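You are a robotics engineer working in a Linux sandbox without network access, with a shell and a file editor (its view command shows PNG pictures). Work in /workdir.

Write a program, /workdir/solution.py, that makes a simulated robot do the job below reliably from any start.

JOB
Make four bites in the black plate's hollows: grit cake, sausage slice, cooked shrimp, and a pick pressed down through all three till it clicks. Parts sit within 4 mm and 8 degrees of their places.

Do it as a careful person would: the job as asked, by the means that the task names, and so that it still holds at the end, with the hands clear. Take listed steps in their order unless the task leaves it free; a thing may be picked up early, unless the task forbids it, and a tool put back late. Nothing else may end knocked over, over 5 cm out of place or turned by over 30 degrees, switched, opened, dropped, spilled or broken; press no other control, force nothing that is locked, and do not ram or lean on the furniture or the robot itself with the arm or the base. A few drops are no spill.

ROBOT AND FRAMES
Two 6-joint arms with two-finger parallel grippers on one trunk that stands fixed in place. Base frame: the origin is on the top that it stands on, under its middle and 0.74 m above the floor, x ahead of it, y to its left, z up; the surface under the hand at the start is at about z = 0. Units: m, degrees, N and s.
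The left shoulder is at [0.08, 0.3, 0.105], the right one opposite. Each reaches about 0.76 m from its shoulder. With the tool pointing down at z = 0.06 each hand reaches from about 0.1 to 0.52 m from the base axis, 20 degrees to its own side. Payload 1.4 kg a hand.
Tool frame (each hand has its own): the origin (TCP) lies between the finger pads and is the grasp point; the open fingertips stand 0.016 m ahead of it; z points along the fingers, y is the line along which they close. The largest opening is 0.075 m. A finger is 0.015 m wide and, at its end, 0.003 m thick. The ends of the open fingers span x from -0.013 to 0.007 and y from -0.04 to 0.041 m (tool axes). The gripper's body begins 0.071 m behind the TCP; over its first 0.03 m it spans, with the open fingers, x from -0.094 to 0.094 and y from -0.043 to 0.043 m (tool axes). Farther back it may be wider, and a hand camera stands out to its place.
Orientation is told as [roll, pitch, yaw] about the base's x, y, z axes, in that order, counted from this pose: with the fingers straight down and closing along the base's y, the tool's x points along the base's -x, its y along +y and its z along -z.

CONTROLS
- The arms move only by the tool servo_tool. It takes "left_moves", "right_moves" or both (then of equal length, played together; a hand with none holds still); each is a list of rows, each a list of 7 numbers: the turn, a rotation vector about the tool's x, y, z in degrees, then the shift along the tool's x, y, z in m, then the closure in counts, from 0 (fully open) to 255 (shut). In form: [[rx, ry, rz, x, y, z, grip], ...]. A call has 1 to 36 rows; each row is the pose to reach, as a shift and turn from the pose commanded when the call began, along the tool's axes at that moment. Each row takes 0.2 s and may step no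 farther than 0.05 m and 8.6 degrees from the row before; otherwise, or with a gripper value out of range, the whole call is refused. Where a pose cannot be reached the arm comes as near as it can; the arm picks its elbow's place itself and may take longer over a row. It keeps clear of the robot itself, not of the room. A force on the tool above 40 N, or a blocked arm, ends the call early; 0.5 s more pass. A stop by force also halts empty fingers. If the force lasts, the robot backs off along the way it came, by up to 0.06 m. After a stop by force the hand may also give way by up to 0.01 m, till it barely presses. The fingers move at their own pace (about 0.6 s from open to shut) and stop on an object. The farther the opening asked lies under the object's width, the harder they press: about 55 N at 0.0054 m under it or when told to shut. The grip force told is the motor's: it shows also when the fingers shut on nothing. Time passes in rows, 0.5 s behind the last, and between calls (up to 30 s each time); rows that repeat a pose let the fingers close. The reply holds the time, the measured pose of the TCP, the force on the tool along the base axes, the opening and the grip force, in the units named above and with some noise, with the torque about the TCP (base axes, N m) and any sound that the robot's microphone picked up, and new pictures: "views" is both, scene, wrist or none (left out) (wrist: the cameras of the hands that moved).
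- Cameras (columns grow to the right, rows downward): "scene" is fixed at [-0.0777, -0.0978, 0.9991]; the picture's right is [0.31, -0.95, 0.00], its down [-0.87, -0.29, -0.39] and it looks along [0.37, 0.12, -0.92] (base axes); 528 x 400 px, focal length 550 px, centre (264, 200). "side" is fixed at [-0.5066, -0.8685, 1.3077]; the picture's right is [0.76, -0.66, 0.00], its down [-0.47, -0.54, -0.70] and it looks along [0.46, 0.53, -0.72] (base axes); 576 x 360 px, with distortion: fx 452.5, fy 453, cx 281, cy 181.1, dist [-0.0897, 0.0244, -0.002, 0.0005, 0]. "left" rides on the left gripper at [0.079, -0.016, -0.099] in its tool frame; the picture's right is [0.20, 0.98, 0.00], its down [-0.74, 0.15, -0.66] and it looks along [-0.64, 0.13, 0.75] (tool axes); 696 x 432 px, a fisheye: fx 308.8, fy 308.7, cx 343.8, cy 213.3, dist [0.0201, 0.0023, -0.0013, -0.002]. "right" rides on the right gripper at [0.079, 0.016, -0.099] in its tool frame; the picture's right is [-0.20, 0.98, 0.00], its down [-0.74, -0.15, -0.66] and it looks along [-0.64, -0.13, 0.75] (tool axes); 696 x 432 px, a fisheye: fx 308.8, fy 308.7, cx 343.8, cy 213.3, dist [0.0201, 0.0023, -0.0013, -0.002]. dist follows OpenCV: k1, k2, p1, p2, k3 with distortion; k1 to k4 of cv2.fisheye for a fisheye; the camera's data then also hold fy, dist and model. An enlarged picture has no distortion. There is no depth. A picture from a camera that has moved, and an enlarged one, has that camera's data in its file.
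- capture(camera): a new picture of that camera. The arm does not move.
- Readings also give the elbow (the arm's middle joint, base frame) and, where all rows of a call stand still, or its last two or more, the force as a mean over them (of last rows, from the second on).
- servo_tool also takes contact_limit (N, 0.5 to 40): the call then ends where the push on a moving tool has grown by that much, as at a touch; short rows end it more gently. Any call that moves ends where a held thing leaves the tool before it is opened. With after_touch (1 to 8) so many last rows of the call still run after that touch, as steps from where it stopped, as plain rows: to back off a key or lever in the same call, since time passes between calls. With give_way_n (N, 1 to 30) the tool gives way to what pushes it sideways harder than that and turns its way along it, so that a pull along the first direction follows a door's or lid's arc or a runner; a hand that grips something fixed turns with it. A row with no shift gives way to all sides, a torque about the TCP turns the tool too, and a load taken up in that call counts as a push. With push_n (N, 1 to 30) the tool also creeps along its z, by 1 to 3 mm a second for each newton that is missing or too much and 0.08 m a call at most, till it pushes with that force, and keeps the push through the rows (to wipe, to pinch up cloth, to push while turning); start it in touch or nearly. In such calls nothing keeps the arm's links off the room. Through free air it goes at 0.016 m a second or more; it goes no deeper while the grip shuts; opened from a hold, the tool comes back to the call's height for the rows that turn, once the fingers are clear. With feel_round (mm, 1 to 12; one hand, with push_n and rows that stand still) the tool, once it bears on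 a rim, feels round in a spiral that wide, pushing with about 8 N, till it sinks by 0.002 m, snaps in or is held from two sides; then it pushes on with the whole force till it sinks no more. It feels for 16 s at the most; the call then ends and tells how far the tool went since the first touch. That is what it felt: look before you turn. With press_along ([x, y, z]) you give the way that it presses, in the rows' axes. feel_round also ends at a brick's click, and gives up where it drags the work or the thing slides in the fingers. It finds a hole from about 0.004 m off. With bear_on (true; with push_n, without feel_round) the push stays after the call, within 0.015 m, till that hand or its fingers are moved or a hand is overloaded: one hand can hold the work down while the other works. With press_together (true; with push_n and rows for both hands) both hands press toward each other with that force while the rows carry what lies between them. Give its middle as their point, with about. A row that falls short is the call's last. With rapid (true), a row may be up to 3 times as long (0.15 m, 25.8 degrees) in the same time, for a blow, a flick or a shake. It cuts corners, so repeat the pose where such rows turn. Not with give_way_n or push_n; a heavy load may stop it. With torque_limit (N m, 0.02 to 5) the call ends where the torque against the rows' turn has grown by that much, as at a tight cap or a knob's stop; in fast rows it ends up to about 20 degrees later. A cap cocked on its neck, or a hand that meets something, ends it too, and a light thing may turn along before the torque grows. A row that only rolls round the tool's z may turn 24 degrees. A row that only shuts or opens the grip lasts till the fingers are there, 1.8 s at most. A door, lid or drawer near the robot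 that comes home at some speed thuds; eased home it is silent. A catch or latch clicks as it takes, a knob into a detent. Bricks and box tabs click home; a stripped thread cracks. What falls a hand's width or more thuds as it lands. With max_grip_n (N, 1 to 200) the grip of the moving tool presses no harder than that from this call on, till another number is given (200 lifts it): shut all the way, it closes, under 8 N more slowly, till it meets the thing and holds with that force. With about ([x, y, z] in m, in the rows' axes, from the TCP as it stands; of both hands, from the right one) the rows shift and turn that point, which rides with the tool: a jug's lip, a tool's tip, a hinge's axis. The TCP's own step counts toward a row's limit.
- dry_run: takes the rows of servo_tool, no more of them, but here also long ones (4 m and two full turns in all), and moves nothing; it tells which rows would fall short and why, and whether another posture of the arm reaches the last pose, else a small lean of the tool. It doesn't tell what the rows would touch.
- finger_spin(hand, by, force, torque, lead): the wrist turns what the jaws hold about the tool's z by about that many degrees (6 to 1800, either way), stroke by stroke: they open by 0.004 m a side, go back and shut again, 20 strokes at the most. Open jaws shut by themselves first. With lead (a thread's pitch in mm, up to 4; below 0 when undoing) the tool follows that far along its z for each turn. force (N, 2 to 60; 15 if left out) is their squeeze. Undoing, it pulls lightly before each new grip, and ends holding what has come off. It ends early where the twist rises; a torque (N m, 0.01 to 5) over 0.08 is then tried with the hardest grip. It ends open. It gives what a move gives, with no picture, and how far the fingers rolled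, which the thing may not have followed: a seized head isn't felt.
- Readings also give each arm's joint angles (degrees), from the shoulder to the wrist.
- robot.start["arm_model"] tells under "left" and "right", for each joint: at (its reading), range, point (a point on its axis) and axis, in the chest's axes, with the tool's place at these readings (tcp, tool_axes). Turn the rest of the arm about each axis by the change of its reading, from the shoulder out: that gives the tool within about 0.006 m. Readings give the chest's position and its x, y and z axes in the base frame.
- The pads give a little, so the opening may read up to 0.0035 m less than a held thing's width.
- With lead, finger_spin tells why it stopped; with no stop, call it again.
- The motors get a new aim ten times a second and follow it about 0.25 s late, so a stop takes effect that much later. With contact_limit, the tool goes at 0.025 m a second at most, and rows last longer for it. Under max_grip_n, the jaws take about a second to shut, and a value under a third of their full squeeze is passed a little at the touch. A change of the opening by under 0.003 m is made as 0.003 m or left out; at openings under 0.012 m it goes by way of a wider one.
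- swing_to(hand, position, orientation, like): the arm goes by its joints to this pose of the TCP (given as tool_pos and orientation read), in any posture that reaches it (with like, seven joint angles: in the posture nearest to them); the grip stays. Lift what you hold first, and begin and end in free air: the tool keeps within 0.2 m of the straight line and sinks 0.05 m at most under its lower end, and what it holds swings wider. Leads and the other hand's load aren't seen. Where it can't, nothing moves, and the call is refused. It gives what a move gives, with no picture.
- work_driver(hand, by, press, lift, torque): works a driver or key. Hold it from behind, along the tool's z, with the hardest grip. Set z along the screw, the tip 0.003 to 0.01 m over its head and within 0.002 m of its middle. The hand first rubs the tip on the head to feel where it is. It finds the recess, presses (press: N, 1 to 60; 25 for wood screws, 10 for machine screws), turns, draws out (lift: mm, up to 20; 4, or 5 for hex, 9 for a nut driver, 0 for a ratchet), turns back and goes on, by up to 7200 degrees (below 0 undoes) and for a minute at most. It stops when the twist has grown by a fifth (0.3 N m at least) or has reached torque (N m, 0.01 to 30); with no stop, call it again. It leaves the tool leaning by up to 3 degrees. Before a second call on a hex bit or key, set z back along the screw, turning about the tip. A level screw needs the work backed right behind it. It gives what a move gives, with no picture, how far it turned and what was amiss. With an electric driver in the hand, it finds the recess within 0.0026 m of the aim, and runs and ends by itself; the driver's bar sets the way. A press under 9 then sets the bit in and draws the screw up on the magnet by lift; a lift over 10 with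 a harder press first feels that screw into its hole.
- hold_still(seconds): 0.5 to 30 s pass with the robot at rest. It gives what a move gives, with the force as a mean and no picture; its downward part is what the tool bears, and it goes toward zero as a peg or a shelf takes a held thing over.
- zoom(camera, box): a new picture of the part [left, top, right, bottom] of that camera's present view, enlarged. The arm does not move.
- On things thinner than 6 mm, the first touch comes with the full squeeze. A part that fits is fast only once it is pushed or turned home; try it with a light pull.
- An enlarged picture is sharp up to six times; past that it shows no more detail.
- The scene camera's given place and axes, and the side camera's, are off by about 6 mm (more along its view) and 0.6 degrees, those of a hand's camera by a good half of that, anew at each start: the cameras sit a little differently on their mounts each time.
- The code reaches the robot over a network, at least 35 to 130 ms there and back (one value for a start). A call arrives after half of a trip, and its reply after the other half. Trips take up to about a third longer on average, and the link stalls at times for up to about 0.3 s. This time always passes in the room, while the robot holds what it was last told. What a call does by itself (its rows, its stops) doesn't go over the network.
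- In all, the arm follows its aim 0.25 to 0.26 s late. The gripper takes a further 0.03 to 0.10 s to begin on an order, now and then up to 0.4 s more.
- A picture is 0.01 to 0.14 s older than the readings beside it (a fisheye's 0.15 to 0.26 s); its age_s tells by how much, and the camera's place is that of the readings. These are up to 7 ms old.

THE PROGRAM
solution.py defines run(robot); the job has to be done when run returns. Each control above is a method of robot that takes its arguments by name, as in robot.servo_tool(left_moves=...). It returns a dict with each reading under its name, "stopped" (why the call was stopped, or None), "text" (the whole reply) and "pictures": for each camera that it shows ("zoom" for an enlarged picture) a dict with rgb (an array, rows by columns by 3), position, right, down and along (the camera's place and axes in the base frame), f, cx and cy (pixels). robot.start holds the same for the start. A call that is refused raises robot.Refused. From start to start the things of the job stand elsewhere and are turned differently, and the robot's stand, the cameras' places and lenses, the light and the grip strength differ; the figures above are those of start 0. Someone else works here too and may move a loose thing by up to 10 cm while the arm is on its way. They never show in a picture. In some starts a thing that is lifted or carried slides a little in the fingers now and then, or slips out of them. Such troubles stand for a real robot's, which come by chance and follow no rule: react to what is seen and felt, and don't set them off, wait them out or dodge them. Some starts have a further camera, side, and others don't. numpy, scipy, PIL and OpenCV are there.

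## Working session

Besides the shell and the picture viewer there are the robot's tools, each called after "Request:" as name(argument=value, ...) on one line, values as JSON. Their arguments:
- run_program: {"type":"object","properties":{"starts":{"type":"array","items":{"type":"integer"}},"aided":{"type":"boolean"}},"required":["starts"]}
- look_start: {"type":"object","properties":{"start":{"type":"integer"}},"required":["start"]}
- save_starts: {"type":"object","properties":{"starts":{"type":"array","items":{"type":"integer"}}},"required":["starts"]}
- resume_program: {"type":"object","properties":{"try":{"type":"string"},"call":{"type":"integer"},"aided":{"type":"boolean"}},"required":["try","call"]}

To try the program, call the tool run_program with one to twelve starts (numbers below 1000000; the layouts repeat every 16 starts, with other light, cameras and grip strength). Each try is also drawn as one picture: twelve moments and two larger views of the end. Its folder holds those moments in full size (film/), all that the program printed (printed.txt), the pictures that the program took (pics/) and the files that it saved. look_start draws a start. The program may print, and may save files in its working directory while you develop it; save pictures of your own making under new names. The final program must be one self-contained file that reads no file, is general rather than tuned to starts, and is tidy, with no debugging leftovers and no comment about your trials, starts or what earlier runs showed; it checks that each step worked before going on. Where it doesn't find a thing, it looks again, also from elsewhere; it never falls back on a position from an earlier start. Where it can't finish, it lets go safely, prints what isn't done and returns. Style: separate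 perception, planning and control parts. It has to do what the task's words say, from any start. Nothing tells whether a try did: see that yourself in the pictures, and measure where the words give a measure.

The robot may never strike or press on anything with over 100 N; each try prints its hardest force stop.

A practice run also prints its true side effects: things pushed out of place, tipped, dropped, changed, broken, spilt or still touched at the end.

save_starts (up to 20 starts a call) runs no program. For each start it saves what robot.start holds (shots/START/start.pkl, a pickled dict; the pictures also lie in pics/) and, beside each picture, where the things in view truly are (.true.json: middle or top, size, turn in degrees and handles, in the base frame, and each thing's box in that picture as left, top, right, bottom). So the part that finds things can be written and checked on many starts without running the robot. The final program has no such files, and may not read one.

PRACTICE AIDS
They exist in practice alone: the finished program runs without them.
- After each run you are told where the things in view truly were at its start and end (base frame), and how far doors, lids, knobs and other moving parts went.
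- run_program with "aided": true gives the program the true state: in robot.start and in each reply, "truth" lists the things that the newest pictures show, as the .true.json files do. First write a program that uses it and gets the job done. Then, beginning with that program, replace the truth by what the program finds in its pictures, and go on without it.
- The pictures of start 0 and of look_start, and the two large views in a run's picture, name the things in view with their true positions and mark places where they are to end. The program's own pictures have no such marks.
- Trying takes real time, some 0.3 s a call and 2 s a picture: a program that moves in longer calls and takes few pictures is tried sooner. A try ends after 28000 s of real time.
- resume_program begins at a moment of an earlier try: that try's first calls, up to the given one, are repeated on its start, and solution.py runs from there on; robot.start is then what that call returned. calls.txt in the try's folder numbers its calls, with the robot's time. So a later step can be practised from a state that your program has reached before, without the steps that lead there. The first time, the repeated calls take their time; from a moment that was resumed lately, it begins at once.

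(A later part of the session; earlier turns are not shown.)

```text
  !! 189 244.4 servo_tool [] stopped in row 2 (left hand): the held thing left the tool; 
  !! 193 248.4 servo_tool [] stopped in row 2 (left hand): the held thing left the tool; 
  !! 222 290.7 servo_tool [] stopped in row 2 (left hand): the held thing left the tool; 
  !! 226 294.6 servo_tool [] stopped in row 2 (left hand): the held thing left the tool; 
  !! 233 302.3 servo_tool [] stopped in row 2 (left hand): the held thing left the tool; 
  !! 242 312.6 servo_tool [] stopped in row 2 (left hand): the held thing left the tool; 
  !! 245 315.6 servo_tool [] stopped in row 2 (left hand): the held thing left the tool; 
  !! 278 357.9 servo_tool [] stopped in row 2 (left hand): the held thing left the tool; 
  !! 284 365.1 servo_tool [] stopped in row 2 (left hand): the held thing left the tool; 
  !! 290 372.0 servo_tool [] stopped in row 2 (left hand): the held thing left the tool; 
Setback: the fingers did not close on a grit cake.
  !! 334 419.6 servo_tool [] stopped in row 2 (left hand): the held thing left the tool; 
  !! 342 428.7 servo_tool [] stopped in row 2 (left hand): the held thing left the tool; 
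Setback: the shrimp of bite 1 is not to be seen.
Bite 1: done.
Bite 2: done.
Bite 3: done.
Bite 4: done.
calls 957 clock 1330.3 real 1923 cpu 100

start 24: the program ran to its end; ended at 987 s after 748 calls; force stops 0; side effects: bite shrimp2 broken; picture: runs/056_start24/film.png
truly, at the start (base frame, m): long stoneware plate middle [0.27, 0.046, 0.006], turned -91.0 degrees; grit cake middle [0.179, 0.139, 0.01], turned -91.0 degrees; sausage slice middle [0.107, 0.18, 0.005], turned -83.0 degrees; cooked shrimp middle [0.414, 0.187, 0.011], turned -76.0 degrees; grit cake middle [0.385, 0.37, 0.01], turned -55.0 degrees; sausage slice middle [0.53, 0.321, 0.005], turned -72.0 degrees; cooked shrimp middle [0.42, 0.109, 0.011], turned 14.0 degrees; grit cake middle [0.308, 0.275, 0.01], turned 75.0 degrees; sausage slice middle [0.322, -0.314, 0.005], turned -175.0 degrees; cooked shrimp middle [0.424, 0.033, 0.011], turned 129.0 degrees; grit cake middle [0.222, 0.263, 0.01], turned 120.0 degrees; sausage slice middle [0.11, 0.059, 0.005], turned 126.0 degrees; cooked shrimp middle [0.428, -0.046, 0.011], turned -156.0 degrees; bamboo pick middle [0.272, -0.162, 0.044], turned -99.0 degrees; bamboo pick middle [0.317, -0.169, 0.044], turned -99.0 degrees; bamboo pick middle [0.362, -0.176, 0.044], turned -99.0 degrees
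truly, at the end (base frame, m): long stoneware plate middle [0.27, 0.046, 0.006], turned -91.0 degrees; grit cake middle [0.268, 0.007, 0.017], turned -75.0 degrees; sausage slice middle [0.274, 0.164, 0.032], turned -145.0 degrees; cooked shrimp middle [0.269, 0.006, 0.044], turned 28.0 degrees; grit cake middle [0.271, 0.083, 0.017], turned 131.0 degrees; sausage slice middle [0.267, -0.073, 0.032], turned 154.0 degrees; cooked shrimp middle [0.275, 0.163, 0.044], turned 28.0 degrees; grit cake middle [0.267, -0.073, 0.017], turned 62.0 degrees; sausage slice middle [0.271, 0.083, 0.032], turned -118.0 degrees; cooked shrimp middle [0.27, 0.084, 0.044], turned 25.0 degrees; grit cake middle [0.274, 0.164, 0.017], turned -92.0 degrees; sausage slice middle [0.269, 0.007, 0.032], turned -171.0 degrees; cooked shrimp middle [0.269, -0.074, 0.044], turned 28.0 degrees; bamboo pick middle [0.274, 0.164, 0.05], turned -64.0 degrees; bamboo pick middle [0.271, 0.083, 0.05], turned -73.0 degrees; bamboo pick middle [0.268, 0.007, 0.05], turned -61.0 degrees
Setback: a grit cake is no longer where it was.
  !! 177 181.2 servo_tool [] stopped in row 2 (left hand): the held thing left the tool; 
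  !! 180 184.4 servo_tool [] stopped in row 2 (left hand): the held thing left the tool; 
  !! 201 214.6 servo_tool [] stopped in row 2 (left hand): the held thing left the tool; 
  !! 205 218.7 servo_tool [] stopped in row 2 (left hand): the held thing left the tool; 
  !! 209 222.8 servo_tool [] stopped in row 2 (left hand): the held thing left the tool; 
  !! 213 227.1 servo_tool [] stopped in row 2 (left hand): the held thing left the tool; 
  !! 216 230.2 servo_tool [] stopped in row 2 (left hand): the held thing left the tool; 
  !! 240 270.1 servo_tool [] stopped in row 2 (left hand): the held thing left the tool; 
  !! 243 273.6 servo_tool [] stopped in row 4 (left hand): the held thing left the tool; 
Setback: the left arm stopped: stopped in row 4 (left hand): the held thing left the tool; the commanded pose is now the measured one.
  !! 245 276.0 servo_tool [] stopped in row 4 (left hand): the held thing left the tool; 
  !! 247 278.6 servo_tool [] stopped in row 3 (left hand): the held thing left the tool; 
  !! 248 279.6 swing_to ['stopped (left hand): the held thing left the tool; the commanded pose is now the measured one'] stopped (left hand): the held thing left the tool; the comma
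  !! 252 281.8 servo_tool [] stopped in row 2 (left hand): the held thing left the tool; 
Setback: the left arm stopped: stopped in row 2 (left hand): the held thing left the tool; the commanded pose is now the measured one.
  !! 335 369.7 servo_tool [] stopped in row 2 (left hand): the held thing left the tool; 
  !! 349 385.3 servo_tool [] stopped in row 2 (left hand): the held thing left the tool; 
  !! 360 398.9 servo_tool [] stopped in row 2 (left hand): the held thing left the tool; 
Bite 1: done.
Bite 2: done.
Bite 3: done.
Bite 4: done.
calls 748 clock 984.0 real 1531 cpu 58

start 25: the program ran to its end; ended at 980 s after 709 calls; force stops 0; side effects: bite shrimp3 broken; picture: runs/056_start25/film.png
truly, at the start (base frame, m): long stoneware plate middle [0.315, 0.142, 0.006], turned -93.0 degrees; grit cake middle [0.268, 0.388, 0.01], turned 85.0 degrees; sausage slice middle [0.413, 0.363, 0.005], turned -118.0 degrees; cooked shrimp middle [0.429, 0.212, 0.011], turned -76.0 degrees; grit cake middle [0.319, 0.482, 0.01], turned -4.0 degrees; sausage slice middle [0.602, 0.391, 0.005], turned 36.0 degrees; cooked shrimp middle [0.435, 0.134, 0.011], turned 14.0 degrees; grit cake middle [0.129, 0.176, 0.01], turned 35.0 degrees; sausage slice middle [0.214, 0.035, 0.005], turned 49.0 degrees; cooked shrimp middle [0.44, 0.058, 0.011], turned 129.0 degrees; grit cake middle [0.214, 0.483, 0.01], turned 110.0 degrees; sausage slice middle [0.458, -0.263, 0.005], turned -138.0 degrees; cooked shrimp middle [0.444, -0.021, 0.011], turned -156.0 degrees; bamboo pick middle [0.266, -0.138, 0.044], turned -81.0 degrees; bamboo pick middle [0.311, -0.131, 0.044], turned -81.0 degrees; bamboo pick middle [0.357, -0.124, 0.044], turned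 -81.0 degrees
truly, at the end (base frame, m): long stoneware plate middle [0.315, 0.142, 0.006], turned -93.0 degrees; grit cake middle [0.31, 0.024, 0.017], turned -64.0 degrees; sausage slice middle [0.316, 0.182, 0.032], turned -150.0 degrees; cooked shrimp middle [0.321, 0.259, 0.044], turned 26.0 degrees; grit cake middle [0.319, 0.26, 0.017], turned 172.0 degrees; sausage slice middle [0.32, 0.26, 0.032], turned 170.0 degrees; cooked shrimp middle [0.312, 0.102, 0.044], turned 26.0 degrees; grit cake middle [0.316, 0.182, 0.017], turned -28.0 degrees; sausage slice middle [0.31, 0.024, 0.032], turned 31.0 degrees; cooked shrimp middle [0.309, 0.022, 0.044], turned 26.0 degrees; grit cake middle [0.313, 0.103, 0.017], turned 27.0 degrees; sausage slice middle [0.312, 0.103, 0.032], turned -88.0 degrees; cooked shrimp middle [0.317, 0.182, 0.044], turned 28.0 degrees; bamboo pick middle [0.319, 0.26, 0.05], turned 6.0 degrees; bamboo pick middle [0.316, 0.182, 0.05], turned -26.0 degrees; bamboo pick middle [0.313, 0.103, 0.05], turned -18.0 degrees
  !! 81 109.4 servo_tool [] stopped in row 2 (left hand): the held thing left the tool; 
  !! 87 115.5 servo_tool [] stopped in row 2 (left hand): the held thing left the tool; 
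  !! 109 144.9 servo_tool [] stopped in row 2 (left hand): the held thing left the tool; 
  !! 132 169.9 servo_tool [] stopped in row 2 (left hand): the held thing left the tool; 
Setback: the fingers did not close on a grit cake.
  !! 195 241.4 servo_tool [] stopped in row 2 (left hand): the held thing left the tool; 
  !! 201 247.7 servo_tool [] stopped in row 2 (left hand): the held thing left the tool; 
  !! 205 251.6 servo_tool [] stopped in row 2 (left hand): the held thing left the tool; 
  !! 233 292.6 servo_tool [] stopped in row 2 (left hand): the held thing left the tool; 
  !! 239 298.6 servo_tool [] stopped in row 2 (left hand): the held thing left the tool; 
Setback: the fingers did not get round a sausage slice.
Bite 1: done.
Bite 2: done.
Bite 3: done.
Bite 4: done.
calls 709 clock 978.0 real 1459 cpu 47

start 32: the program ran to its end; ended at 1150 s after 988 calls; force stops 0; side effects: none; picture: runs/056_start32/film.png
truly, at the start (base frame, m): long stoneware plate middle [0.274, 0.011, 0.006], turned -92.0 degrees; grit cake middle [0.212, 0.391, 0.01], turned 170.0 degrees; sausage slice middle [0.097, 0.176, 0.005], turned -150.0 degrees; cooked shrimp middle [0.407, 0.193, 0.011], turned -83.0 degrees; grit cake middle [0.114, 0.072, 0.01], turned 99.0 degrees; sausage slice middle [0.378, 0.432, 0.005], turned -38.0 degrees; cooked shrimp middle [0.404, 0.115, 0.011], turned 7.0 degrees; grit cake middle [0.249, 0.272, 0.01], turned -54.0 degrees; sausage slice middle [0.161, -0.103, 0.005], turned -109.0 degrees; cooked shrimp middle [0.399, 0.039, 0.011], turned 122.0 degrees; grit cake middle [-0.003, 0.154, 0.01], turned -169.0 degrees; sausage slice middle [0.157, -0.295, 0.005], turned -13.0 degrees; cooked shrimp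 middle [0.393, -0.04, 0.011], turned -163.0 degrees; bamboo pick middle [0.245, -0.213, 0.044], turned -123.0 degrees; bamboo pick middle [0.283, -0.238, 0.044], turned -123.0 degrees; bamboo pick middle [0.322, -0.263, 0.044], turned -123.0 degrees
truly, at the end (base frame, m): long stoneware plate middle [0.274, 0.011, 0.006], turned -92.0 degrees; grit cake middle [0.271, -0.029, 0.017], turned 126.0 degrees; sausage slice middle [0.278, 0.127, 0.032], turned 134.0 degrees; cooked shrimp middle [0.279, 0.126, 0.044], turned 25.0 degrees; grit cake middle [0.276, 0.049, 0.017], turned 86.0 degrees; sausage slice middle [0.275, 0.049, 0.032], turned -155.0 degrees; cooked shrimp middle [0.271, -0.029, 0.044], turned 26.0 degrees; grit cake middle [0.278, 0.127, 0.017], turned -98.0 degrees; sausage slice middle [0.271, -0.029, 0.032], turned -124.0 degrees; cooked shrimp middle [0.269, -0.107, 0.044], turned 25.0 degrees; grit cake middle [0.269, -0.106, 0.017], turned 50.0 degrees; sausage slice middle [0.269, -0.106, 0.032], turned 158.0 degrees; cooked shrimp middle [0.276, 0.048, 0.044], turned 27.0 degrees; bamboo pick middle [0.269, -0.106, 0.05], turned -95.0 degrees; bamboo pick middle [0.276, 0.049, 0.05], turned -73.0 degrees; bamboo pick middle [0.271, -0.029, 0.05], turned -83.0 degrees
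  !! 96 128.7 servo_tool [] stopped in row 2 (left hand): the held thing left the tool; 
  !! 132 171.9 servo_tool [] stopped in row 2 (left hand): the held thing left the tool; 
  !! 140 180.4 servo_tool [] stopped in row 2 (left hand): the held thing left the tool; 
  !! 170 219.5 servo_tool [] stopped in row 2 (left hand): the held thing left the tool; 
Setback: the grit cake has left the fingers.
  !! 214 258.9 servo_tool [] stopped in row 2 (left hand): the held thing left the tool; 
  !! 252 317.2 servo_tool [] stopped in row 2 (left hand): the held thing left the tool; 
Setback: a sausage slice is no longer where it was.
Bite 1: done.
Bite 2: done.
Bite 3: done.
Bite 4: done.
calls 988 clock 1147.4 real 1773 cpu 84

start 35: the program ran to its end; ended at 1079 s after 820 calls; force stops 0; side effects: bite shrimp1 broken; bite shrimp2 broken; picture: runs/056_start35/film.png
truly, at the start (base frame, m): long stoneware plate middle [0.197, 0.023, 0.006], turned -87.0 degrees; grit cake middle [0.339, 0.359, 0.01], turned 1.0 degrees; sausage slice middle [0.496, 0.322, 0.005], turned 147.0 degrees; cooked shrimp middle [0.329, 0.157, 0.011], turned -72.0 degrees; grit cake middle [0.189, 0.343, 0.01], turned -121.0 degrees; sausage slice middle [0.187, 0.238, 0.005], turned -35.0 degrees; cooked shrimp middle [0.341, 0.08, 0.011], turned 18.0 degrees; grit cake middle [0.068, 0.135, 0.01], turned -108.0 degrees; sausage slice middle [0.086, 0.049, 0.005], turned -150.0 degrees; cooked shrimp middle [0.35, 0.004, 0.011], turned 133.0 degrees; grit cake middle [0.317, 0.462, 0.01], turned 35.0 degrees; sausage slice middle [0.007, -0.095, 0.005], turned 85.0 degrees; cooked shrimp middle [0.36, -0.074, 0.011], turned -152.0 degrees; bamboo pick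 middle [0.229, -0.247, 0.044], turned -68.0 degrees; bamboo pick middle [0.272, -0.229, 0.044], turned -68.0 degrees; bamboo pick middle [0.315, -0.212, 0.044], turned -68.0 degrees
truly, at the end (base frame, m): long stoneware plate middle [0.197, 0.023, 0.006], turned -87.0 degrees; grit cake middle [0.204, -0.094, 0.017], turned -91.0 degrees; sausage slice middle [0.195, 0.061, 0.032], turned 14.0 degrees; cooked shrimp middle [0.205, -0.094, 0.044], turned 32.0 degrees; grit cake middle [0.2, -0.014, 0.017], turned -166.0 degrees; sausage slice middle [0.19, 0.139, 0.032], turned -127.0 degrees; cooked shrimp middle [0.192, 0.139, 0.044], turned 33.0 degrees; grit cake middle [0.189, 0.139, 0.017], turned -110.0 degrees; sausage slice middle [0.202, -0.094, 0.032], turned -154.0 degrees; cooked shrimp middle [0.351, 0.003, 0.011], turned 132.0 degrees; grit cake middle [0.195, 0.061, 0.017], turned 10.0 degrees; sausage slice middle [0.199, -0.015, 0.032], turned -148.0 degrees; cooked shrimp middle [0.2, -0.017, 0.044], turned 33.0 degrees; bamboo pick middle [0.229, -0.247, 0.044], turned -68.0 degrees; bamboo pick middle [0.272, -0.23, 0.044], turned -68.0 degrees; bamboo pick middle [0.189, 0.139, 0.05], turned 32.0 degrees
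  !! 118 167.2 servo_tool [] stopped in row 2 (left hand): the held thing left the tool; 
  !! 124 174.1 servo_tool [] stopped in row 2 (left hand): the held thing left the tool; 
  !! 141 192.7 servo_tool [] stopped in row 2 (left hand): the held thing left the tool; 
  !! 165 227.8 servo_tool [] stopped in row 1 (left hand): the held thing left the tool; 
  !! 190 262.8 servo_tool [] stopped in row 2 (left hand): the held thing left the tool; 
  !! 196 268.9 servo_tool [] stopped in row 2 (left hand): the held thing left the tool; 
  !! 202 275.6 servo_tool [] stopped in row 2 (left hand): the held thing left the tool; 
  !! 213 288.1 servo_tool [] stopped in row 2 (left hand): the held thing left the tool; 
  !! 237 325.0 servo_tool [] stopped in row 2 (left hand): the held thing left the tool; 
  !! 243 331.9 servo_tool [] stopped in row 2 (left hand): the held thing left the tool; 
  !! 247 336.0 servo_tool [] stopped in row 2 (left hand): the held thing left the tool; 
Setback: the fingers did not close on a grit cake.
  !! 363 480.6 servo_tool [] stopped in row 2 (left hand): the held thing left the tool; 
Setback: the fingers did not close on a sausage slice.
Setback: the fingers did not close on a shrimp.
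Setback: a shrimp is no longer where it was.
Setback: a shrimp lies out of reach.
Setback: a shrimp lies out of reach.
Setback: a shrimp lies out of reach.
Setback: a shrimp lies out of reach.
Bite 1: done.
Bite 2: not done, it lacks: shrimp, pick.
Bite 3: not done, it lacks: pick.
Bite 4: not done, it lacks: pick.
calls 820 clock 1062.6 real 1548 cpu 115

start 30: the program ran to its end; ended at 919 s after 648 calls; force stops 0; side effects: bite shrimp0 broken; bite sausage2 broken; bite sausage3 broken; picture: runs/056_start30/film.png
truly, at the start (base frame, m): long stoneware plate middle [0.333, 0.044, 0.006], turned -89.0 degrees; grit cake middle [0.072, 0.133, 0.01], turned 27.0 degrees; sausage slice middle [0.564, 0.268, 0.005], turned -180.0 degrees; cooked shrimp middle [0.472, 0.151, 0.011], turned -81.0 degrees; grit cake middle [0.47, 0.261, 0.01], turned 6.0 degrees; sausage slice middle [0.392, 0.323, 0.005], turned -116.0 degrees; cooked shrimp middle [0.472, 0.073, 0.011], turned 9.0 degrees; grit cake middle [0.2, 0.104, 0.01], turned 173.0 degrees; sausage slice middle [0.057, -0.119, 0.005], turned 37.0 degrees; cooked shrimp middle [0.47, -0.004, 0.011], turned 124.0 degrees; grit cake middle [0.288, 0.294, 0.01], turned -16.0 degrees; sausage slice middle [0.37, -0.352, 0.005], turned 8.0 degrees; cooked shrimp middle [0.467, -0.082, 0.011], turned -161.0 degrees; bamboo pick middle [0.252, -0.161, 0.044], turned -98.0 degrees; bamboo pick middle [0.298, -0.168, 0.044], turned -98.0 degrees; bamboo pick middle [0.343, -0.175, 0.044], turned -98.0 degrees
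truly, at the end (base frame, m): long stoneware plate middle [0.333, 0.044, 0.006], turned -89.0 degrees; grit cake middle [0.333, 0.082, 0.017], turned -18.0 degrees; sausage slice middle [0.333, 0.082, 0.032], turned 169.0 degrees; cooked shrimp middle [0.332, 0.161, 0.044], turned 30.0 degrees; grit cake middle [0.332, 0.003, 0.017], turned -33.0 degrees; sausage slice middle [0.331, 0.161, 0.032], turned -141.0 degrees; cooked shrimp middle [0.332, 0.082, 0.044], turned 29.0 degrees; grit cake middle [0.334, -0.075, 0.017], turned 146.0 degrees; sausage slice middle [0.333, -0.075, 0.032], turned 74.0 degrees; cooked shrimp middle [0.333, -0.074, 0.044], turned 28.0 degrees; grit cake middle [0.331, 0.161, 0.017], turned -26.0 degrees; sausage slice middle [0.332, 0.003, 0.032], turned 68.0 degrees; cooked shrimp middle [0.334, 0.004, 0.044], turned 29.0 degrees; bamboo pick middle [0.334, -0.075, 0.05], turned -94.0 degrees; bamboo pick middle [0.333, 0.082, 0.05], turned -26.0 degrees; bamboo pick middle [0.332, 0.003, 0.05], turned -75.0 degrees
  !! 89 124.0 servo_tool [] stopped in row 2 (left hand): the held thing left the tool; 
Setback: a grit cake is no longer where it was.
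  !! 140 182.7 servo_tool [] stopped in row 2 (right hand): the held thing left the tool;
  !! 167 226.7 servo_tool [] stopped in row 2 (left hand): the held thing left the tool; 
  !! 189 256.6 servo_tool [] stopped in row 2 (left hand): the held thing left the tool; 
  !! 193 260.8 servo_tool [] stopped in row 2 (left hand): the held thing left the tool; 
  !! 196 263.6 servo_tool [] stopped in row 2 (left hand): the held thing left the tool; 
Bite 1: done.
Bite 2: done.
Bite 3: done.
Bite 4: done.
calls 648 clock 916.0 real 1375 cpu 41
```

```bash
cd /workdir && cat tmp/grips3.py && python tmp/grips3.py 056 shrimp sausage 2>&1 | cut -c1-260 | head -130
```

```text
import sys,re,glob
for kind in sys.argv[2:]:
    print('==',kind)
    for f in sorted(glob.glob(f'runs/{sys.argv[1]}_*/trace.txt')):
        out=[];cur=None
        for l in open(f):
            if ' MOVE ' in l: cur=l.split()[3]==kind;arm='L' if ' left ' in l else 'R';first=True
            if cur and ' shut ' in l:
                m=re.search(r'shut ([\d.]+) ([-\d.]+) N asked ([\d.]+)',l);out.append(('| '+arm if first else '')+'%.1f>%.1f/%s'%(float(m[3])*1e3,float(m[1])*1e3,m[2])+'!'*('stop' in l));first=False
            if cur and ' held ' in l and 'grip' in l: out.append('h'+re.search(r'grip ([\d.]+)',l)[1])
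            if cur and 'left the tool' in l: out.append('SLIP')
        print(f.split('/')[1][9:],' '.join(out))
== shrimp
10 | L42.7>42.6/0.1 40.2>39.1/2.4 h3.0 h2.8 | L42.7>43.1/0.1 40.7>39.5/2.3 h2.5 h3.2 | L42.7>42.5/0.1 40.1>39.8/2.0 42.6>43.0/0.1 40.6>40.1/1.6 42.7>43.1/0.1 40.7>40.3/1.3 42.8>43.3/0.1 40.9>40.4/0.8 42.7>42.4/0.1 40.0>39.7/1.6 42.4>42.7/0.1 40.3>40.0/1.1 42.5
12 | L42.7>43.0/0.2 40.6>39.4/2.6 h3.3 h2.9 | L42.7>43.2/0.0 40.8>39.6/2.1 h2.0 h1.8 | L42.7>42.6/0.1 40.2>40.4/0.1 42.4>42.1/0.1 39.7>39.1/0.1 41.1>41.1/0.1 38.7>38.1/0.1 40.1>40.0/0.1 37.6>37.0/0.2 39.1>39.0/0.1 36.6>36.3/1.8 39.1>39.1/0.1 36.7>36.4/1.1 38.9
20 | R42.7>42.8/0.1 40.4>39.4/2.6 h3.2 h3.1 | R42.7>42.2/0.0 39.8>38.8/3.5 h3.9 h3.4 | R42.7>42.8/0.1 40.4>40.1/1.4 42.7>42.8/0.2 40.4>40.1/1.8 42.8>43.2/0.1 40.8>40.5/1.1 43.0>43.5/0.1 41.1>39.8/2.2 h2.6 h2.5 | R42.7>42.8/0.1 40.4>39.1/2.5 h2.4 h1.9
22 | R42.7>42.9/0.1 40.5>39.6/3.0 h2.8 h2.5 | L42.7>42.6/0.1 40.2>39.9/2.2 h2.3 h2.5 | L42.7>42.9/0.1 40.5>40.6/0.1 42.6>42.6/0.1 40.2>39.6/0.1 41.6>41.6/0.1 39.2>38.6/0.0 40.6>40.6/0.1 38.2>36.6/1.0 39.0>38.6/0.1 36.2>35.3/3.7 h3.5 h3.6 | L42.7>42.2/0.0 39.8>
23 | R42.7>42.4/0.0 40.0>39.5/0.0 41.5>41.4/0.1 39.0>37.4/0.0 39.4>39.5/0.0 37.1>35.9/2.5 h2.2 h2.5 | L42.7>42.8/0.0 40.4>38.8/0.0 40.8>40.9/0.1 38.5>36.9/0.8 39.2>39.0/0.3 36.6>35.5/3.6 h3.2 h3.3 | L42.7>42.6/0.0 40.2>39.9/1.6 42.6>42.9/0.0 40.5>39.3/2.8 h2.0
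24 | L42.7>42.5/0.1 40.1>39.2/3.7 h4.0 h3.5 | L42.7>42.7/0.1 40.3>40.0/1.2 42.5>42.9/0.1 40.5>39.6/2.8 h2.8 h2.5 | L42.7>42.5/0.1 40.1>39.8/1.4 42.4>42.9/0.1 40.5>39.2/2.3 h2.3 h2.5 | R42.7>42.7/0.0 40.3>40.3/0.1 42.3>42.2/0.0 39.8>38.3/0.1 40.3>40.3/0.1 37.9>
25 | R42.7>43.0/0.1 40.6>40.8/0.1 42.8>43.0/0.1 40.6>38.9/0.1 40.9>40.8/0.0 38.4>37.0/0.7 39.3>38.9/0.0 36.5>35.5/2.6 h2.7 h3.2 | L42.7>42.5/0.1 40.1>39.1/3.7 h3.7 h3.8 | L42.7>42.2/0.1 39.8>38.9/3.5 h3.6 h3.4 | L42.7>43.0/0.1 40.6>40.1/0.9 42.5>42.2/0.8 39.8>
30 | L42.7>42.4/0.0 40.0>40.0/0.1 42.0>42.0/0.1 39.6>39.0/0.2 41.1>41.1/0.3 38.7>37.0/0.0 39.0>39.0/0.1 36.6>36.2/0.6 38.5>38.2/0.0 35.8>35.5/2.4 h2.4 h2.1 | L42.7>42.4/0.1 40.0>38.5/0.1 40.5>40.5/0.1 38.1>36.6/0.3 38.7>38.5/0.1 36.1>35.1/2.9 h3.6 h3.1 | L42.7
32 | L42.7>42.5/0.1 40.1>38.9/4.0 h4.3 h4.1 | R42.7>42.1/0.0 39.7>38.9/4.2 h4.8 h4.8 | R42.7>42.8/0.1 40.4>39.6/3.1 h3.5 h2.6 | L42.7>42.8/0.1 40.4>39.6/2.6 h3.2 h2.7
35 | L42.7>42.3/0.1 39.9>40.3/0.1 42.3>42.3/0.1 39.9>38.4/0.1 40.4>40.3/0.1 37.9>37.5/0.4 39.7>39.2/0.0 36.8>36.7/2.1! h2.1 h1.8 | L42.7>43.1/0.1 40.7>39.5/2.3 h2.8 h2.7 | L42.7>42.6/0.1 40.2>40.6/0.2 42.7>42.6/0.0 40.2>38.6/0.1 40.6>40.6/0.1 38.2>36.7/0.7 39.
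36 | R42.7>42.4/0.1 40.0>38.9/3.7 h3.7 h3.3 | R42.7>42.9/0.0 40.5>40.2/0.1 42.2>42.1/0.0 39.7>38.1/0.1 40.1>40.2/0.0 37.8>36.5/1.1 39.0>38.3/0.1 35.9>35.1/4.0 h3.4 h3.8 | R42.7>42.9/0.1 40.5>40.2/0.9 42.6>42.1/0.1 39.7>38.9/3.5 h4.1 h4.0 | R42.7>42.9/0.0 40.5>
4 | R42.7>42.5/0.1 40.1>39.1/2.8 h2.6 h3.0 | R42.7>42.5/0.1 40.1>39.1/3.3 h2.6 h2.6 | R42.7>43.2/0.1 40.8>39.4/1.6 42.1>42.5/0.1 40.1>39.8/0.0 41.8>41.8/0.0 39.4>37.7/0.1 39.7>39.8/0.0 37.4>36.0/1.0 38.4>38.1/0.1 35.7>35.7/0.2 37.8>37.7/0.1 35.3>33.7/0.1 35.7>
== sausage
10 | L43.7>44.2/0.0 41.8>40.6/2.6 h2.1 h2.1 | R43.7>43.8/0.2 41.4>39.8/0.2 41.9>41.9/0.1 39.5>38.5/3.0 h3.2 h3.5 | L43.7>44.2/0.1 41.8>40.2/0.6 42.4>42.2/0.1 39.8>38.8/3.0 h2.7 h3.3 | L43.7>43.7/0.1 41.3>40.1/2.5 h2.6 h2.5
12 | L43.7>44.1/0.1 41.7>40.5/2.0 43.3>43.3/0.1 40.9>40.0/3.8 h3.7 h3.5 | L43.7>43.7/0.2 41.3>40.8/0.9 43.2>42.8/0.0 40.4>40.2/2.3 h2.4 h2.3 | R43.7>43.9/0.1 41.5>40.6/3.5 h3.7 h3.2 | R43.7>43.7/0.5 41.3>40.6/0.3 42.7>42.8/0.1 40.4>39.9/1.2 42.4>42.8/0.0 40.4>
20 | R43.7>43.5/0.1 41.1>40.5/0.2 42.6>42.5/0.0 40.1>39.8/1.9 42.6>42.8/0.1 40.4>40.1/1.4 42.7>42.8/0.0 40.4>40.1/1.1 42.6>43.2/0.1 40.8>39.4/3.0 h2.6 h2.6 | R43.7>43.5/0.0 41.1>39.8/2.3 h2.0 h2.4 | R43.7>43.5/0.1 41.1>40.1/4.0 h3.9 h4.5 | R43.7>44.2/0.1 41.8>
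22 | L43.7>43.9/0.1 41.5>40.6/3.0 h3.2 h3.4 | L43.7>43.6/0.1 41.2>39.9/2.5 h1.9 h1.8 | R43.7>43.6/0.0 41.2>39.9/2.0 42.7>42.9/0.1 40.5>40.3/1.0 42.7>42.9/0.1 40.5>39.6/2.7 h2.9 h2.5 | R43.7>43.6/0.0 41.2>39.9/2.1 h2.4 h2.5
23 | L43.7>44.1/0.1 41.7>40.3/1.2 42.8>43.3/0.1 40.9>39.7/2.5 h2.5 h2.2 | R43.7>43.7/0.1 41.3>40.3/2.7 h3.2 h3.4 | L43.7>43.5/0.1 41.1>40.1/2.8 h2.9 h2.8 | L43.7>44.1/0.1 41.7>40.5/2.0 43.3>43.3/0.2 40.9>40.7/1.2 43.2>42.8/0.0 40.4>39.5/4.8 h4.5 h4.3
24 | L43.7>44.0/0.1 41.6>40.5/2.2 h2.0 h2.2 | R43.7>43.6/0.1 41.2>40.0/2.4 h2.3 h2.4 | R43.7>44.0/0.1 41.6>40.3/1.2 42.8>43.1/0.1 40.7>40.3/0.6 42.5>42.9/0.1 40.5>40.0/0.7 42.3>42.0/0.1 39.6>38.5/3.2 h3.0 h3.1 | L43.7>44.0/0.1 41.6>40.3/0.7 42.6>42.2/0.0 39.8>
25 | L43.7>43.7/0.6 41.3>40.3/3.2 h3.1 h3.5 | L43.7>43.7/0.1 41.3>40.3/2.9 h3.4 h3.1 | R43.7>43.7/0.0 41.3>41.0/1.9 43.8>43.9/0.1 41.5>40.6/3.1 h2.5 h2.9 | R43.7>43.4/0.0 41.0>39.6/1.3 42.1>41.8/0.0 39.4>39.1/2.2 h2.0 h2.4
30 | L43.7>43.8/0.0 41.4>40.4/3.6 h2.9 h3.0 | R43.7>43.7/0.0 41.3>41.1/0.0 43.1>43.0/0.1 40.6>39.1/0.8 41.4>41.3/0.0 38.9>37.6/3.0 h3.3 h2.8 | R43.7>43.7/0.1 41.3>39.8/0.7 42.1>41.8/0.1 39.4>39.4/0.1 41.4>41.4/0.1 39.0>37.4/0.0 39.4>39.4/0.1 37.0>36.0/3.1 h2.8
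32 | L43.7>43.9/0.2 41.5>40.3/2.6 h2.5 h2.2 | R43.7>43.9/0.0 41.5>40.3/0.7 42.6>43.2/0.0 40.8>39.6/1.9 42.4>42.5/0.1 40.1>39.2/3.4 h3.1 h2.6 | R43.7>43.6/0.1 41.2>40.0/2.2 h1.9 h2.4 | L43.7>43.9/0.0 41.5>40.3/1.9 43.1>43.6/0.1 41.2>40.0/3.1 h3.1 h2.4 | R43.7>4
35 | L43.7>43.4/0.1 41.0>40.3/3.2 h3.4 h3.5 | R43.7>43.7/0.1 41.3>39.8/1.1 42.3>42.8/0.1 40.4>39.2/2.5 h2.5 h2.5 | R43.7>43.4/0.1 41.0>39.5/1.4 42.1>42.6/0.1 40.2>39.8/1.1 42.2>42.6/0.1 40.2>38.9/2.0 41.7>42.0/0.1 39.6>39.2/1.4 41.8>42.3/0.1 39.9>39.5/1.0 41.9
36 | R43.7>44.0/0.1 41.6>41.0/0.1 43.0>42.9/0.0 40.5>40.2/1.3 42.7>43.2/0.2 40.8>40.2/0.6 42.5>42.1/0.1 39.7>38.9/3.4 h3.7 h3.7 | R43.7>43.7/0.1 41.3>40.0/1.5 42.6>42.9/0.0 40.5>39.4/3.4 h2.8 h3.0 | R43.7>43.7/0.1 41.3>41.0/0.0 43.0>42.9/0.0 40.5>38.9/0.1 40.9
4 | R43.7>44.2/0.1 41.8>40.5/0.1 42.5>42.2/0.1 39.8>38.8/3.2 h2.9 h3.2 | R43.7>43.9/0.1 41.5>40.1/1.4 42.7>43.2/0.1 40.8>39.4/2.9 h3.0 h3.3 | R43.7>43.5/0.2 41.1>40.1/3.4 h3.3 h3.0 | R43.7>44.2/0.0 41.8>40.5/3.2 h2.8 h2.3 | R43.7>43.5/0.1 41.1>40.8/0.1 42.8>42
```

```bash
cd /workdir && diff tmp/src_ctx12a/d1_arm.py src/d1_arm.py; diff tmp/src_ctx12a/a2_things.py src/a2_things.py; ls runs | sed 's/_start.*//' | sort | uniq -c | tr '\n' ' '; ls runs/056_start4 | head -30
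```

```text
11,12c11,12
< FIRM_GRIP, LIGHT_TOUCH = 2.5, 1.2  # in N
< FOOD_STIFFNESS = 2400  # in N/m
---
> GRIP_STEP = 0.003  # the least that the opening can change by
> LIGHT_TOUCH, FOOD_LIMIT, FIRM_GRIP, PICK_GRIP, NO_LIMIT = 0.9, 1.5, 2.0, 40, 200  # in N
54c54
<         """Rows count from the commanded pose, which is unknown at the start and after a stop."""
---
>         """Rows count from the commanded pose, which is unknown at the start and after a stop of either arm."""
203c203
<     def rest(self, rows, **options):
---
>     def set_fingers(self, opening, limit=NO_LIMIT):
206c206,207
<         self.send(np.tile(self.aim, (rows, 1)), **options)
---
>         self.closure = closure_for(opening)
>         self.send([self.aim] * 2, max_grip_n=limit)
210,211c211
<             self.closure = closure_for(opening)
<             self.rest(3)
---
>             self.set_fingers(opening)
213,225c213,217
<     def open_exactly(self, opening):
<         """The fingers end where they are told only after opening by a step or more."""
<         if self.opening > opening - 1.2 * GRIP_STEP and abs(self.opening - opening) > 0.0004:
<             self.open(opening - 2 * GRIP_STEP)
<         self.open(opening)
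< 
<     def shut(self, force):
<         """Closes the fingers and tells how hard they press. A mere touch is not kept up, for they would take a further step."""
<         self.closure = SHUT
<         self.rest(6, max_grip_n=force)
<         if self.squeeze < LIGHT_TOUCH:
<             return self.squeeze
<         return np.mean([self.squeeze, self.robot.hold_still(seconds=0.5)[f"{self.name}_grasp_force"]])
---
>     def close(self, opening, limit=NO_LIMIT):
>         """The robot may take a soft part's give for its loss and stop, which does no harm here."""
>         with contextlib.suppress(Setback):
>             self.set_fingers(opening, limit)
>         self.squeeze = np.mean([self.squeeze, self.robot.hold_still(seconds=0.5)[f"{self.name}_grasp_force"]])
228,233c220
<         """Closes on a part, and anew from a better start while the hold is too light."""
<         squeeze = self.shut(kind.force)
<         for _ in range(5):
<             if squeeze < FIRM_GRIP:
<                 self.open(min(self.opening + squeeze / FOOD_STIFFNESS, 1.04 * kind.width) + RUN_IN)
<                 squeeze = self.shut(kind.force)
---
>         """One step of the fingers from a touch would dent food, so they take a single one from just outside it.
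235,236c222,234
<     def holds(self, kind):
<         return 0.8 < self.opening / kind.width < 1.05
---
>         While the hold is too light, they begin anew from where the part was felt.
>         """
>         if kind is PICK:
>             return self.close(0, PICK_GRIP)
>         start = kind.width + kind.run_in
>         for _ in range(7):
>             self.close(start)
>             if self.squeeze < LIGHT_TOUCH and self.opening > start - 0.001:
>                 self.close(self.opening - 0.8 * GRIP_STEP, FOOD_LIMIT)
>             if self.squeeze > FIRM_GRIP:
>                 break
>             start = self.opening + self.squeeze / kind.stiffness + kind.run_in
>             self.open(start + 2 * GRIP_STEP)
238,239c236,237
<     def is_empty(self, kind):
<         return self.opening < 0.3 * kind.width
---
>     def holds(self, kind):
>         return self.squeeze > LIGHT_TOUCH and 0.75 < self.opening / kind.width < 1.1
10c10,11
<     force: float  # at which the fingers stop closing, in N
---
>     stiffness: float  # between the fingers, in N/m
>     run_in: float  # from so much wider, one step of the fingers holds it without a dent
16,19c17,20
< CAKE = Kind("grit cake", 0.026, 0.020, 0.007, 0.0495, 3.0, 0.006, 0.045, 5 * DEG)
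< SAUSAGE = Kind("sausage slice", 0.021, 0.010, 0.027, 0.041, 1.0, 0.0025, 0.045, 5 * DEG)
< SHRIMP = Kind("shrimp", 0.022, 0.015, 0.037, 0.0405, 1.0, 0.002, 0.045, 5 * DEG)
< PICK = Kind("pick", 0.007, 0.078, 0.011, 0.013, 40.0, 0.059, 0.056, 15 * DEG)
---
> CAKE = Kind("grit cake", 0.026, 0.020, 0.007, 0.0495, 900, 0.0, 0.006, 0.045, 5 * DEG)
> SAUSAGE = Kind("sausage slice", 0.021, 0.010, 0.027, 0.0417, 2400, 0.002, 0.0025, 0.045, 5 * DEG)
> SHRIMP = Kind("shrimp", 0.022, 0.015, 0.037, 0.0407, 2400, 0.002, 0.002, 0.045, 5 * DEG)
> PICK = Kind("pick", 0.007, 0.078, 0.011, 0.013, np.inf, 0.0, 0.059, 0.056, 15 * DEG)
      1 002       1 003       1 004       1 005       1 006       1 007       1 008       1 009       1 010       1 013       1 014       2 015       1 016       3 017       4 018       1 019       1 020       1 021       1 022       4 023       1 024       1 025       4 026       1 027       1 028       1 029       6 030       2 031      12 032       1 033       1 034       1 035       1 036       1 037       1 038       1 039       1 040       2 041      12 042       1 043       1 044       1 045       1 046       1 047      12 048       1 049       1 050       1 051      12 052       1 053       1 054       1 055      12 056 calls.txt
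clutter202.png
clutter21.png
clutter561.png
clutter580.png
clutter690.png
clutter801.png
clutter910.png
film
film.png
log.pkl
pics
printed.txt
solution.py
trace.txt
```

```bash
cd /workdir && ls -t tmp/*.py | head -20; ls -t tmp/*.txt 2>/dev/null | head; cat dev/exp_head.py; cat solution.py | tail -5; ls runs | grep -E '^0(49|5[0-5])'
```

```text
tmp/e.py
tmp/sol_posmode.py
tmp/grips3.py
tmp/grips2.py
tmp/e1.py
tmp/near8.py
tmp/near7.py
tmp/near6.py
tmp/near5.py
tmp/near4.py
tmp/contact.py
tmp/fall1.py
tmp/plan9.py
tmp/plan7.py
tmp/plan8.py
tmp/edit3.py
tmp/near3.py
tmp/plan6.py
tmp/plan5.py
tmp/plan2.py
tmp/o2.txt
tmp/o1.txt
import numpy as np, cv2, pickle, time, os
from scipy.spatial.transform import Rotation as Rot
R0=np.diag([-1.,1,-1])
def rpy2R(o): return Rot.from_euler('xyz',o,degrees=True).as_matrix()@R0
def R2rpy(R): return Rot.from_matrix(R@R0.T).as_euler('xyz',degrees=True)
LOG=[]
class Arm:
    def __init__(s,robot,h):
        s.robot=robot;s.h=h;s.r=robot.start
        s.p=np.array(s.r[h+'_tool_pos']);s.R=rpy2R(s.r[h+'_orientation']);s.g=0
    def note(s,r,tag):
        if s.h+'_tool_pos' in r: s.r=r
        LOG.append(dict(tag=tag,h=s.h,p=s.p.copy(),R=s.R.copy(),g=s.g,r={k:v for k,v in r.items()}))
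        if s.h+'_tool_pos' in r:
            h=s.h
            e=(np.array(r[h+'_tool_pos'])-s.p)*1000
            er=Rot.from_matrix(rpy2R(r[h+'_orientation'])@s.R.T).as_rotvec(degrees=True)
            print(tag,'t',r['clock'],'cmd',s.p.round(4),'err',e.round(1),er.round(1),'F',r[h+'_ft_force'],'op',r[h+'_opening'],r[h+'_grasp_force'],'q',r[h+'_joint angles'],r['stopped'])
        return r
    def swing(s,p,o):
        r=s.robot.swing_to(hand=s.h,position=list(map(float,p)),orientation=list(map(float,o)))
        s.p=np.array(p,float);s.R=rpy2R(o)
        return s.note(r,'swing')
    def rows(s,poses,g=None,tag='rows',**k):
        if g is not None: s.g=g
        rows=[[*Rot.from_matrix(s.R.T@R).as_rotvec(degrees=True),*(s.R.T@(p-s.p)),s.g] for p,R in poses]
        r=s.robot.servo_tool(**{s.h+'_moves':[[float(x) for x in w] for w in rows]},**k)
        s.p,s.R=np.array(poses[-1][0],float),poses[-1][1]
        return s.note(r,tag)
    def line(s,p,R,step=0.03,hold=1,n=1):
        p=np.array(p,float)
        rv=Rot.from_matrix(s.R.T@R).as_rotvec()
        n=max(n,int(np.ceil(max(np.linalg.norm(p-s.p)/step,np.degrees(np.linalg.norm(rv))/8))))
        return [(s.p+(p-s.p)*t,s.R@Rot.from_rotvec(rv*t).as_matrix()) for t in np.arange(1,n+1)/n]+[(p,R)]*hold
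    def go(s,p,o=None,g=None,step=0.03,hold=1,tag='go',**k):
        R=s.R if o is None else rpy2R(o)
        return s.rows(s.line(p,R,step,hold),g,tag,**k)
    def cap(s,c=None,tag='cap'):
        return s.note(s.robot.capture(camera=c or s.h),tag)
    def zoom(s,c,box,tag='zoom'):
        return s.note(s.robot.zoom(camera=c,box=[float(b) for b in box]),tag)
def save(): pickle.dump(LOG,open('log.pkl','wb'))
def project(pic,P):
    P=np.atleast_2d(P)-pic['position'];x=P@pic['right'];y=P@pic['down'];z=P@pic['along']
    if pic.get('model')=='fisheye':
        r=np.hypot(x,y);t=np.arctan2(r,z);k=pic['dist'];td=t*(1+k[0]*t**2+k[1]*t**4+k[2]*t**6+k[3]*t**8)
        a,b=x*td/r,y*td/r
    else: a,b=x/z,y/z
    return np.c_[pic['f']*a+pic['cx'],pic.get('fy',pic['f'])*b+pic['cy']]
    _G['r']=r=Spy(robot);t0=time.time()
    try: _run(r)
    except Exception: traceback.print_exc();P(traceback.format_exc())
    finally: save();print('calls',r.n,'clock',r.clock,'real %.0f cpu %.0f'%(time.time()-t0,time.process_time()))
MOST_SETBACKS=8
049_start1
050_start1
051_start1
052_start10
052_start12
052_start20
052_start22
052_start23
052_start24
052_start25
052_start30
052_start32
052_start35
052_start36
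052_start4
053_start20
054_start20
055_start20
```

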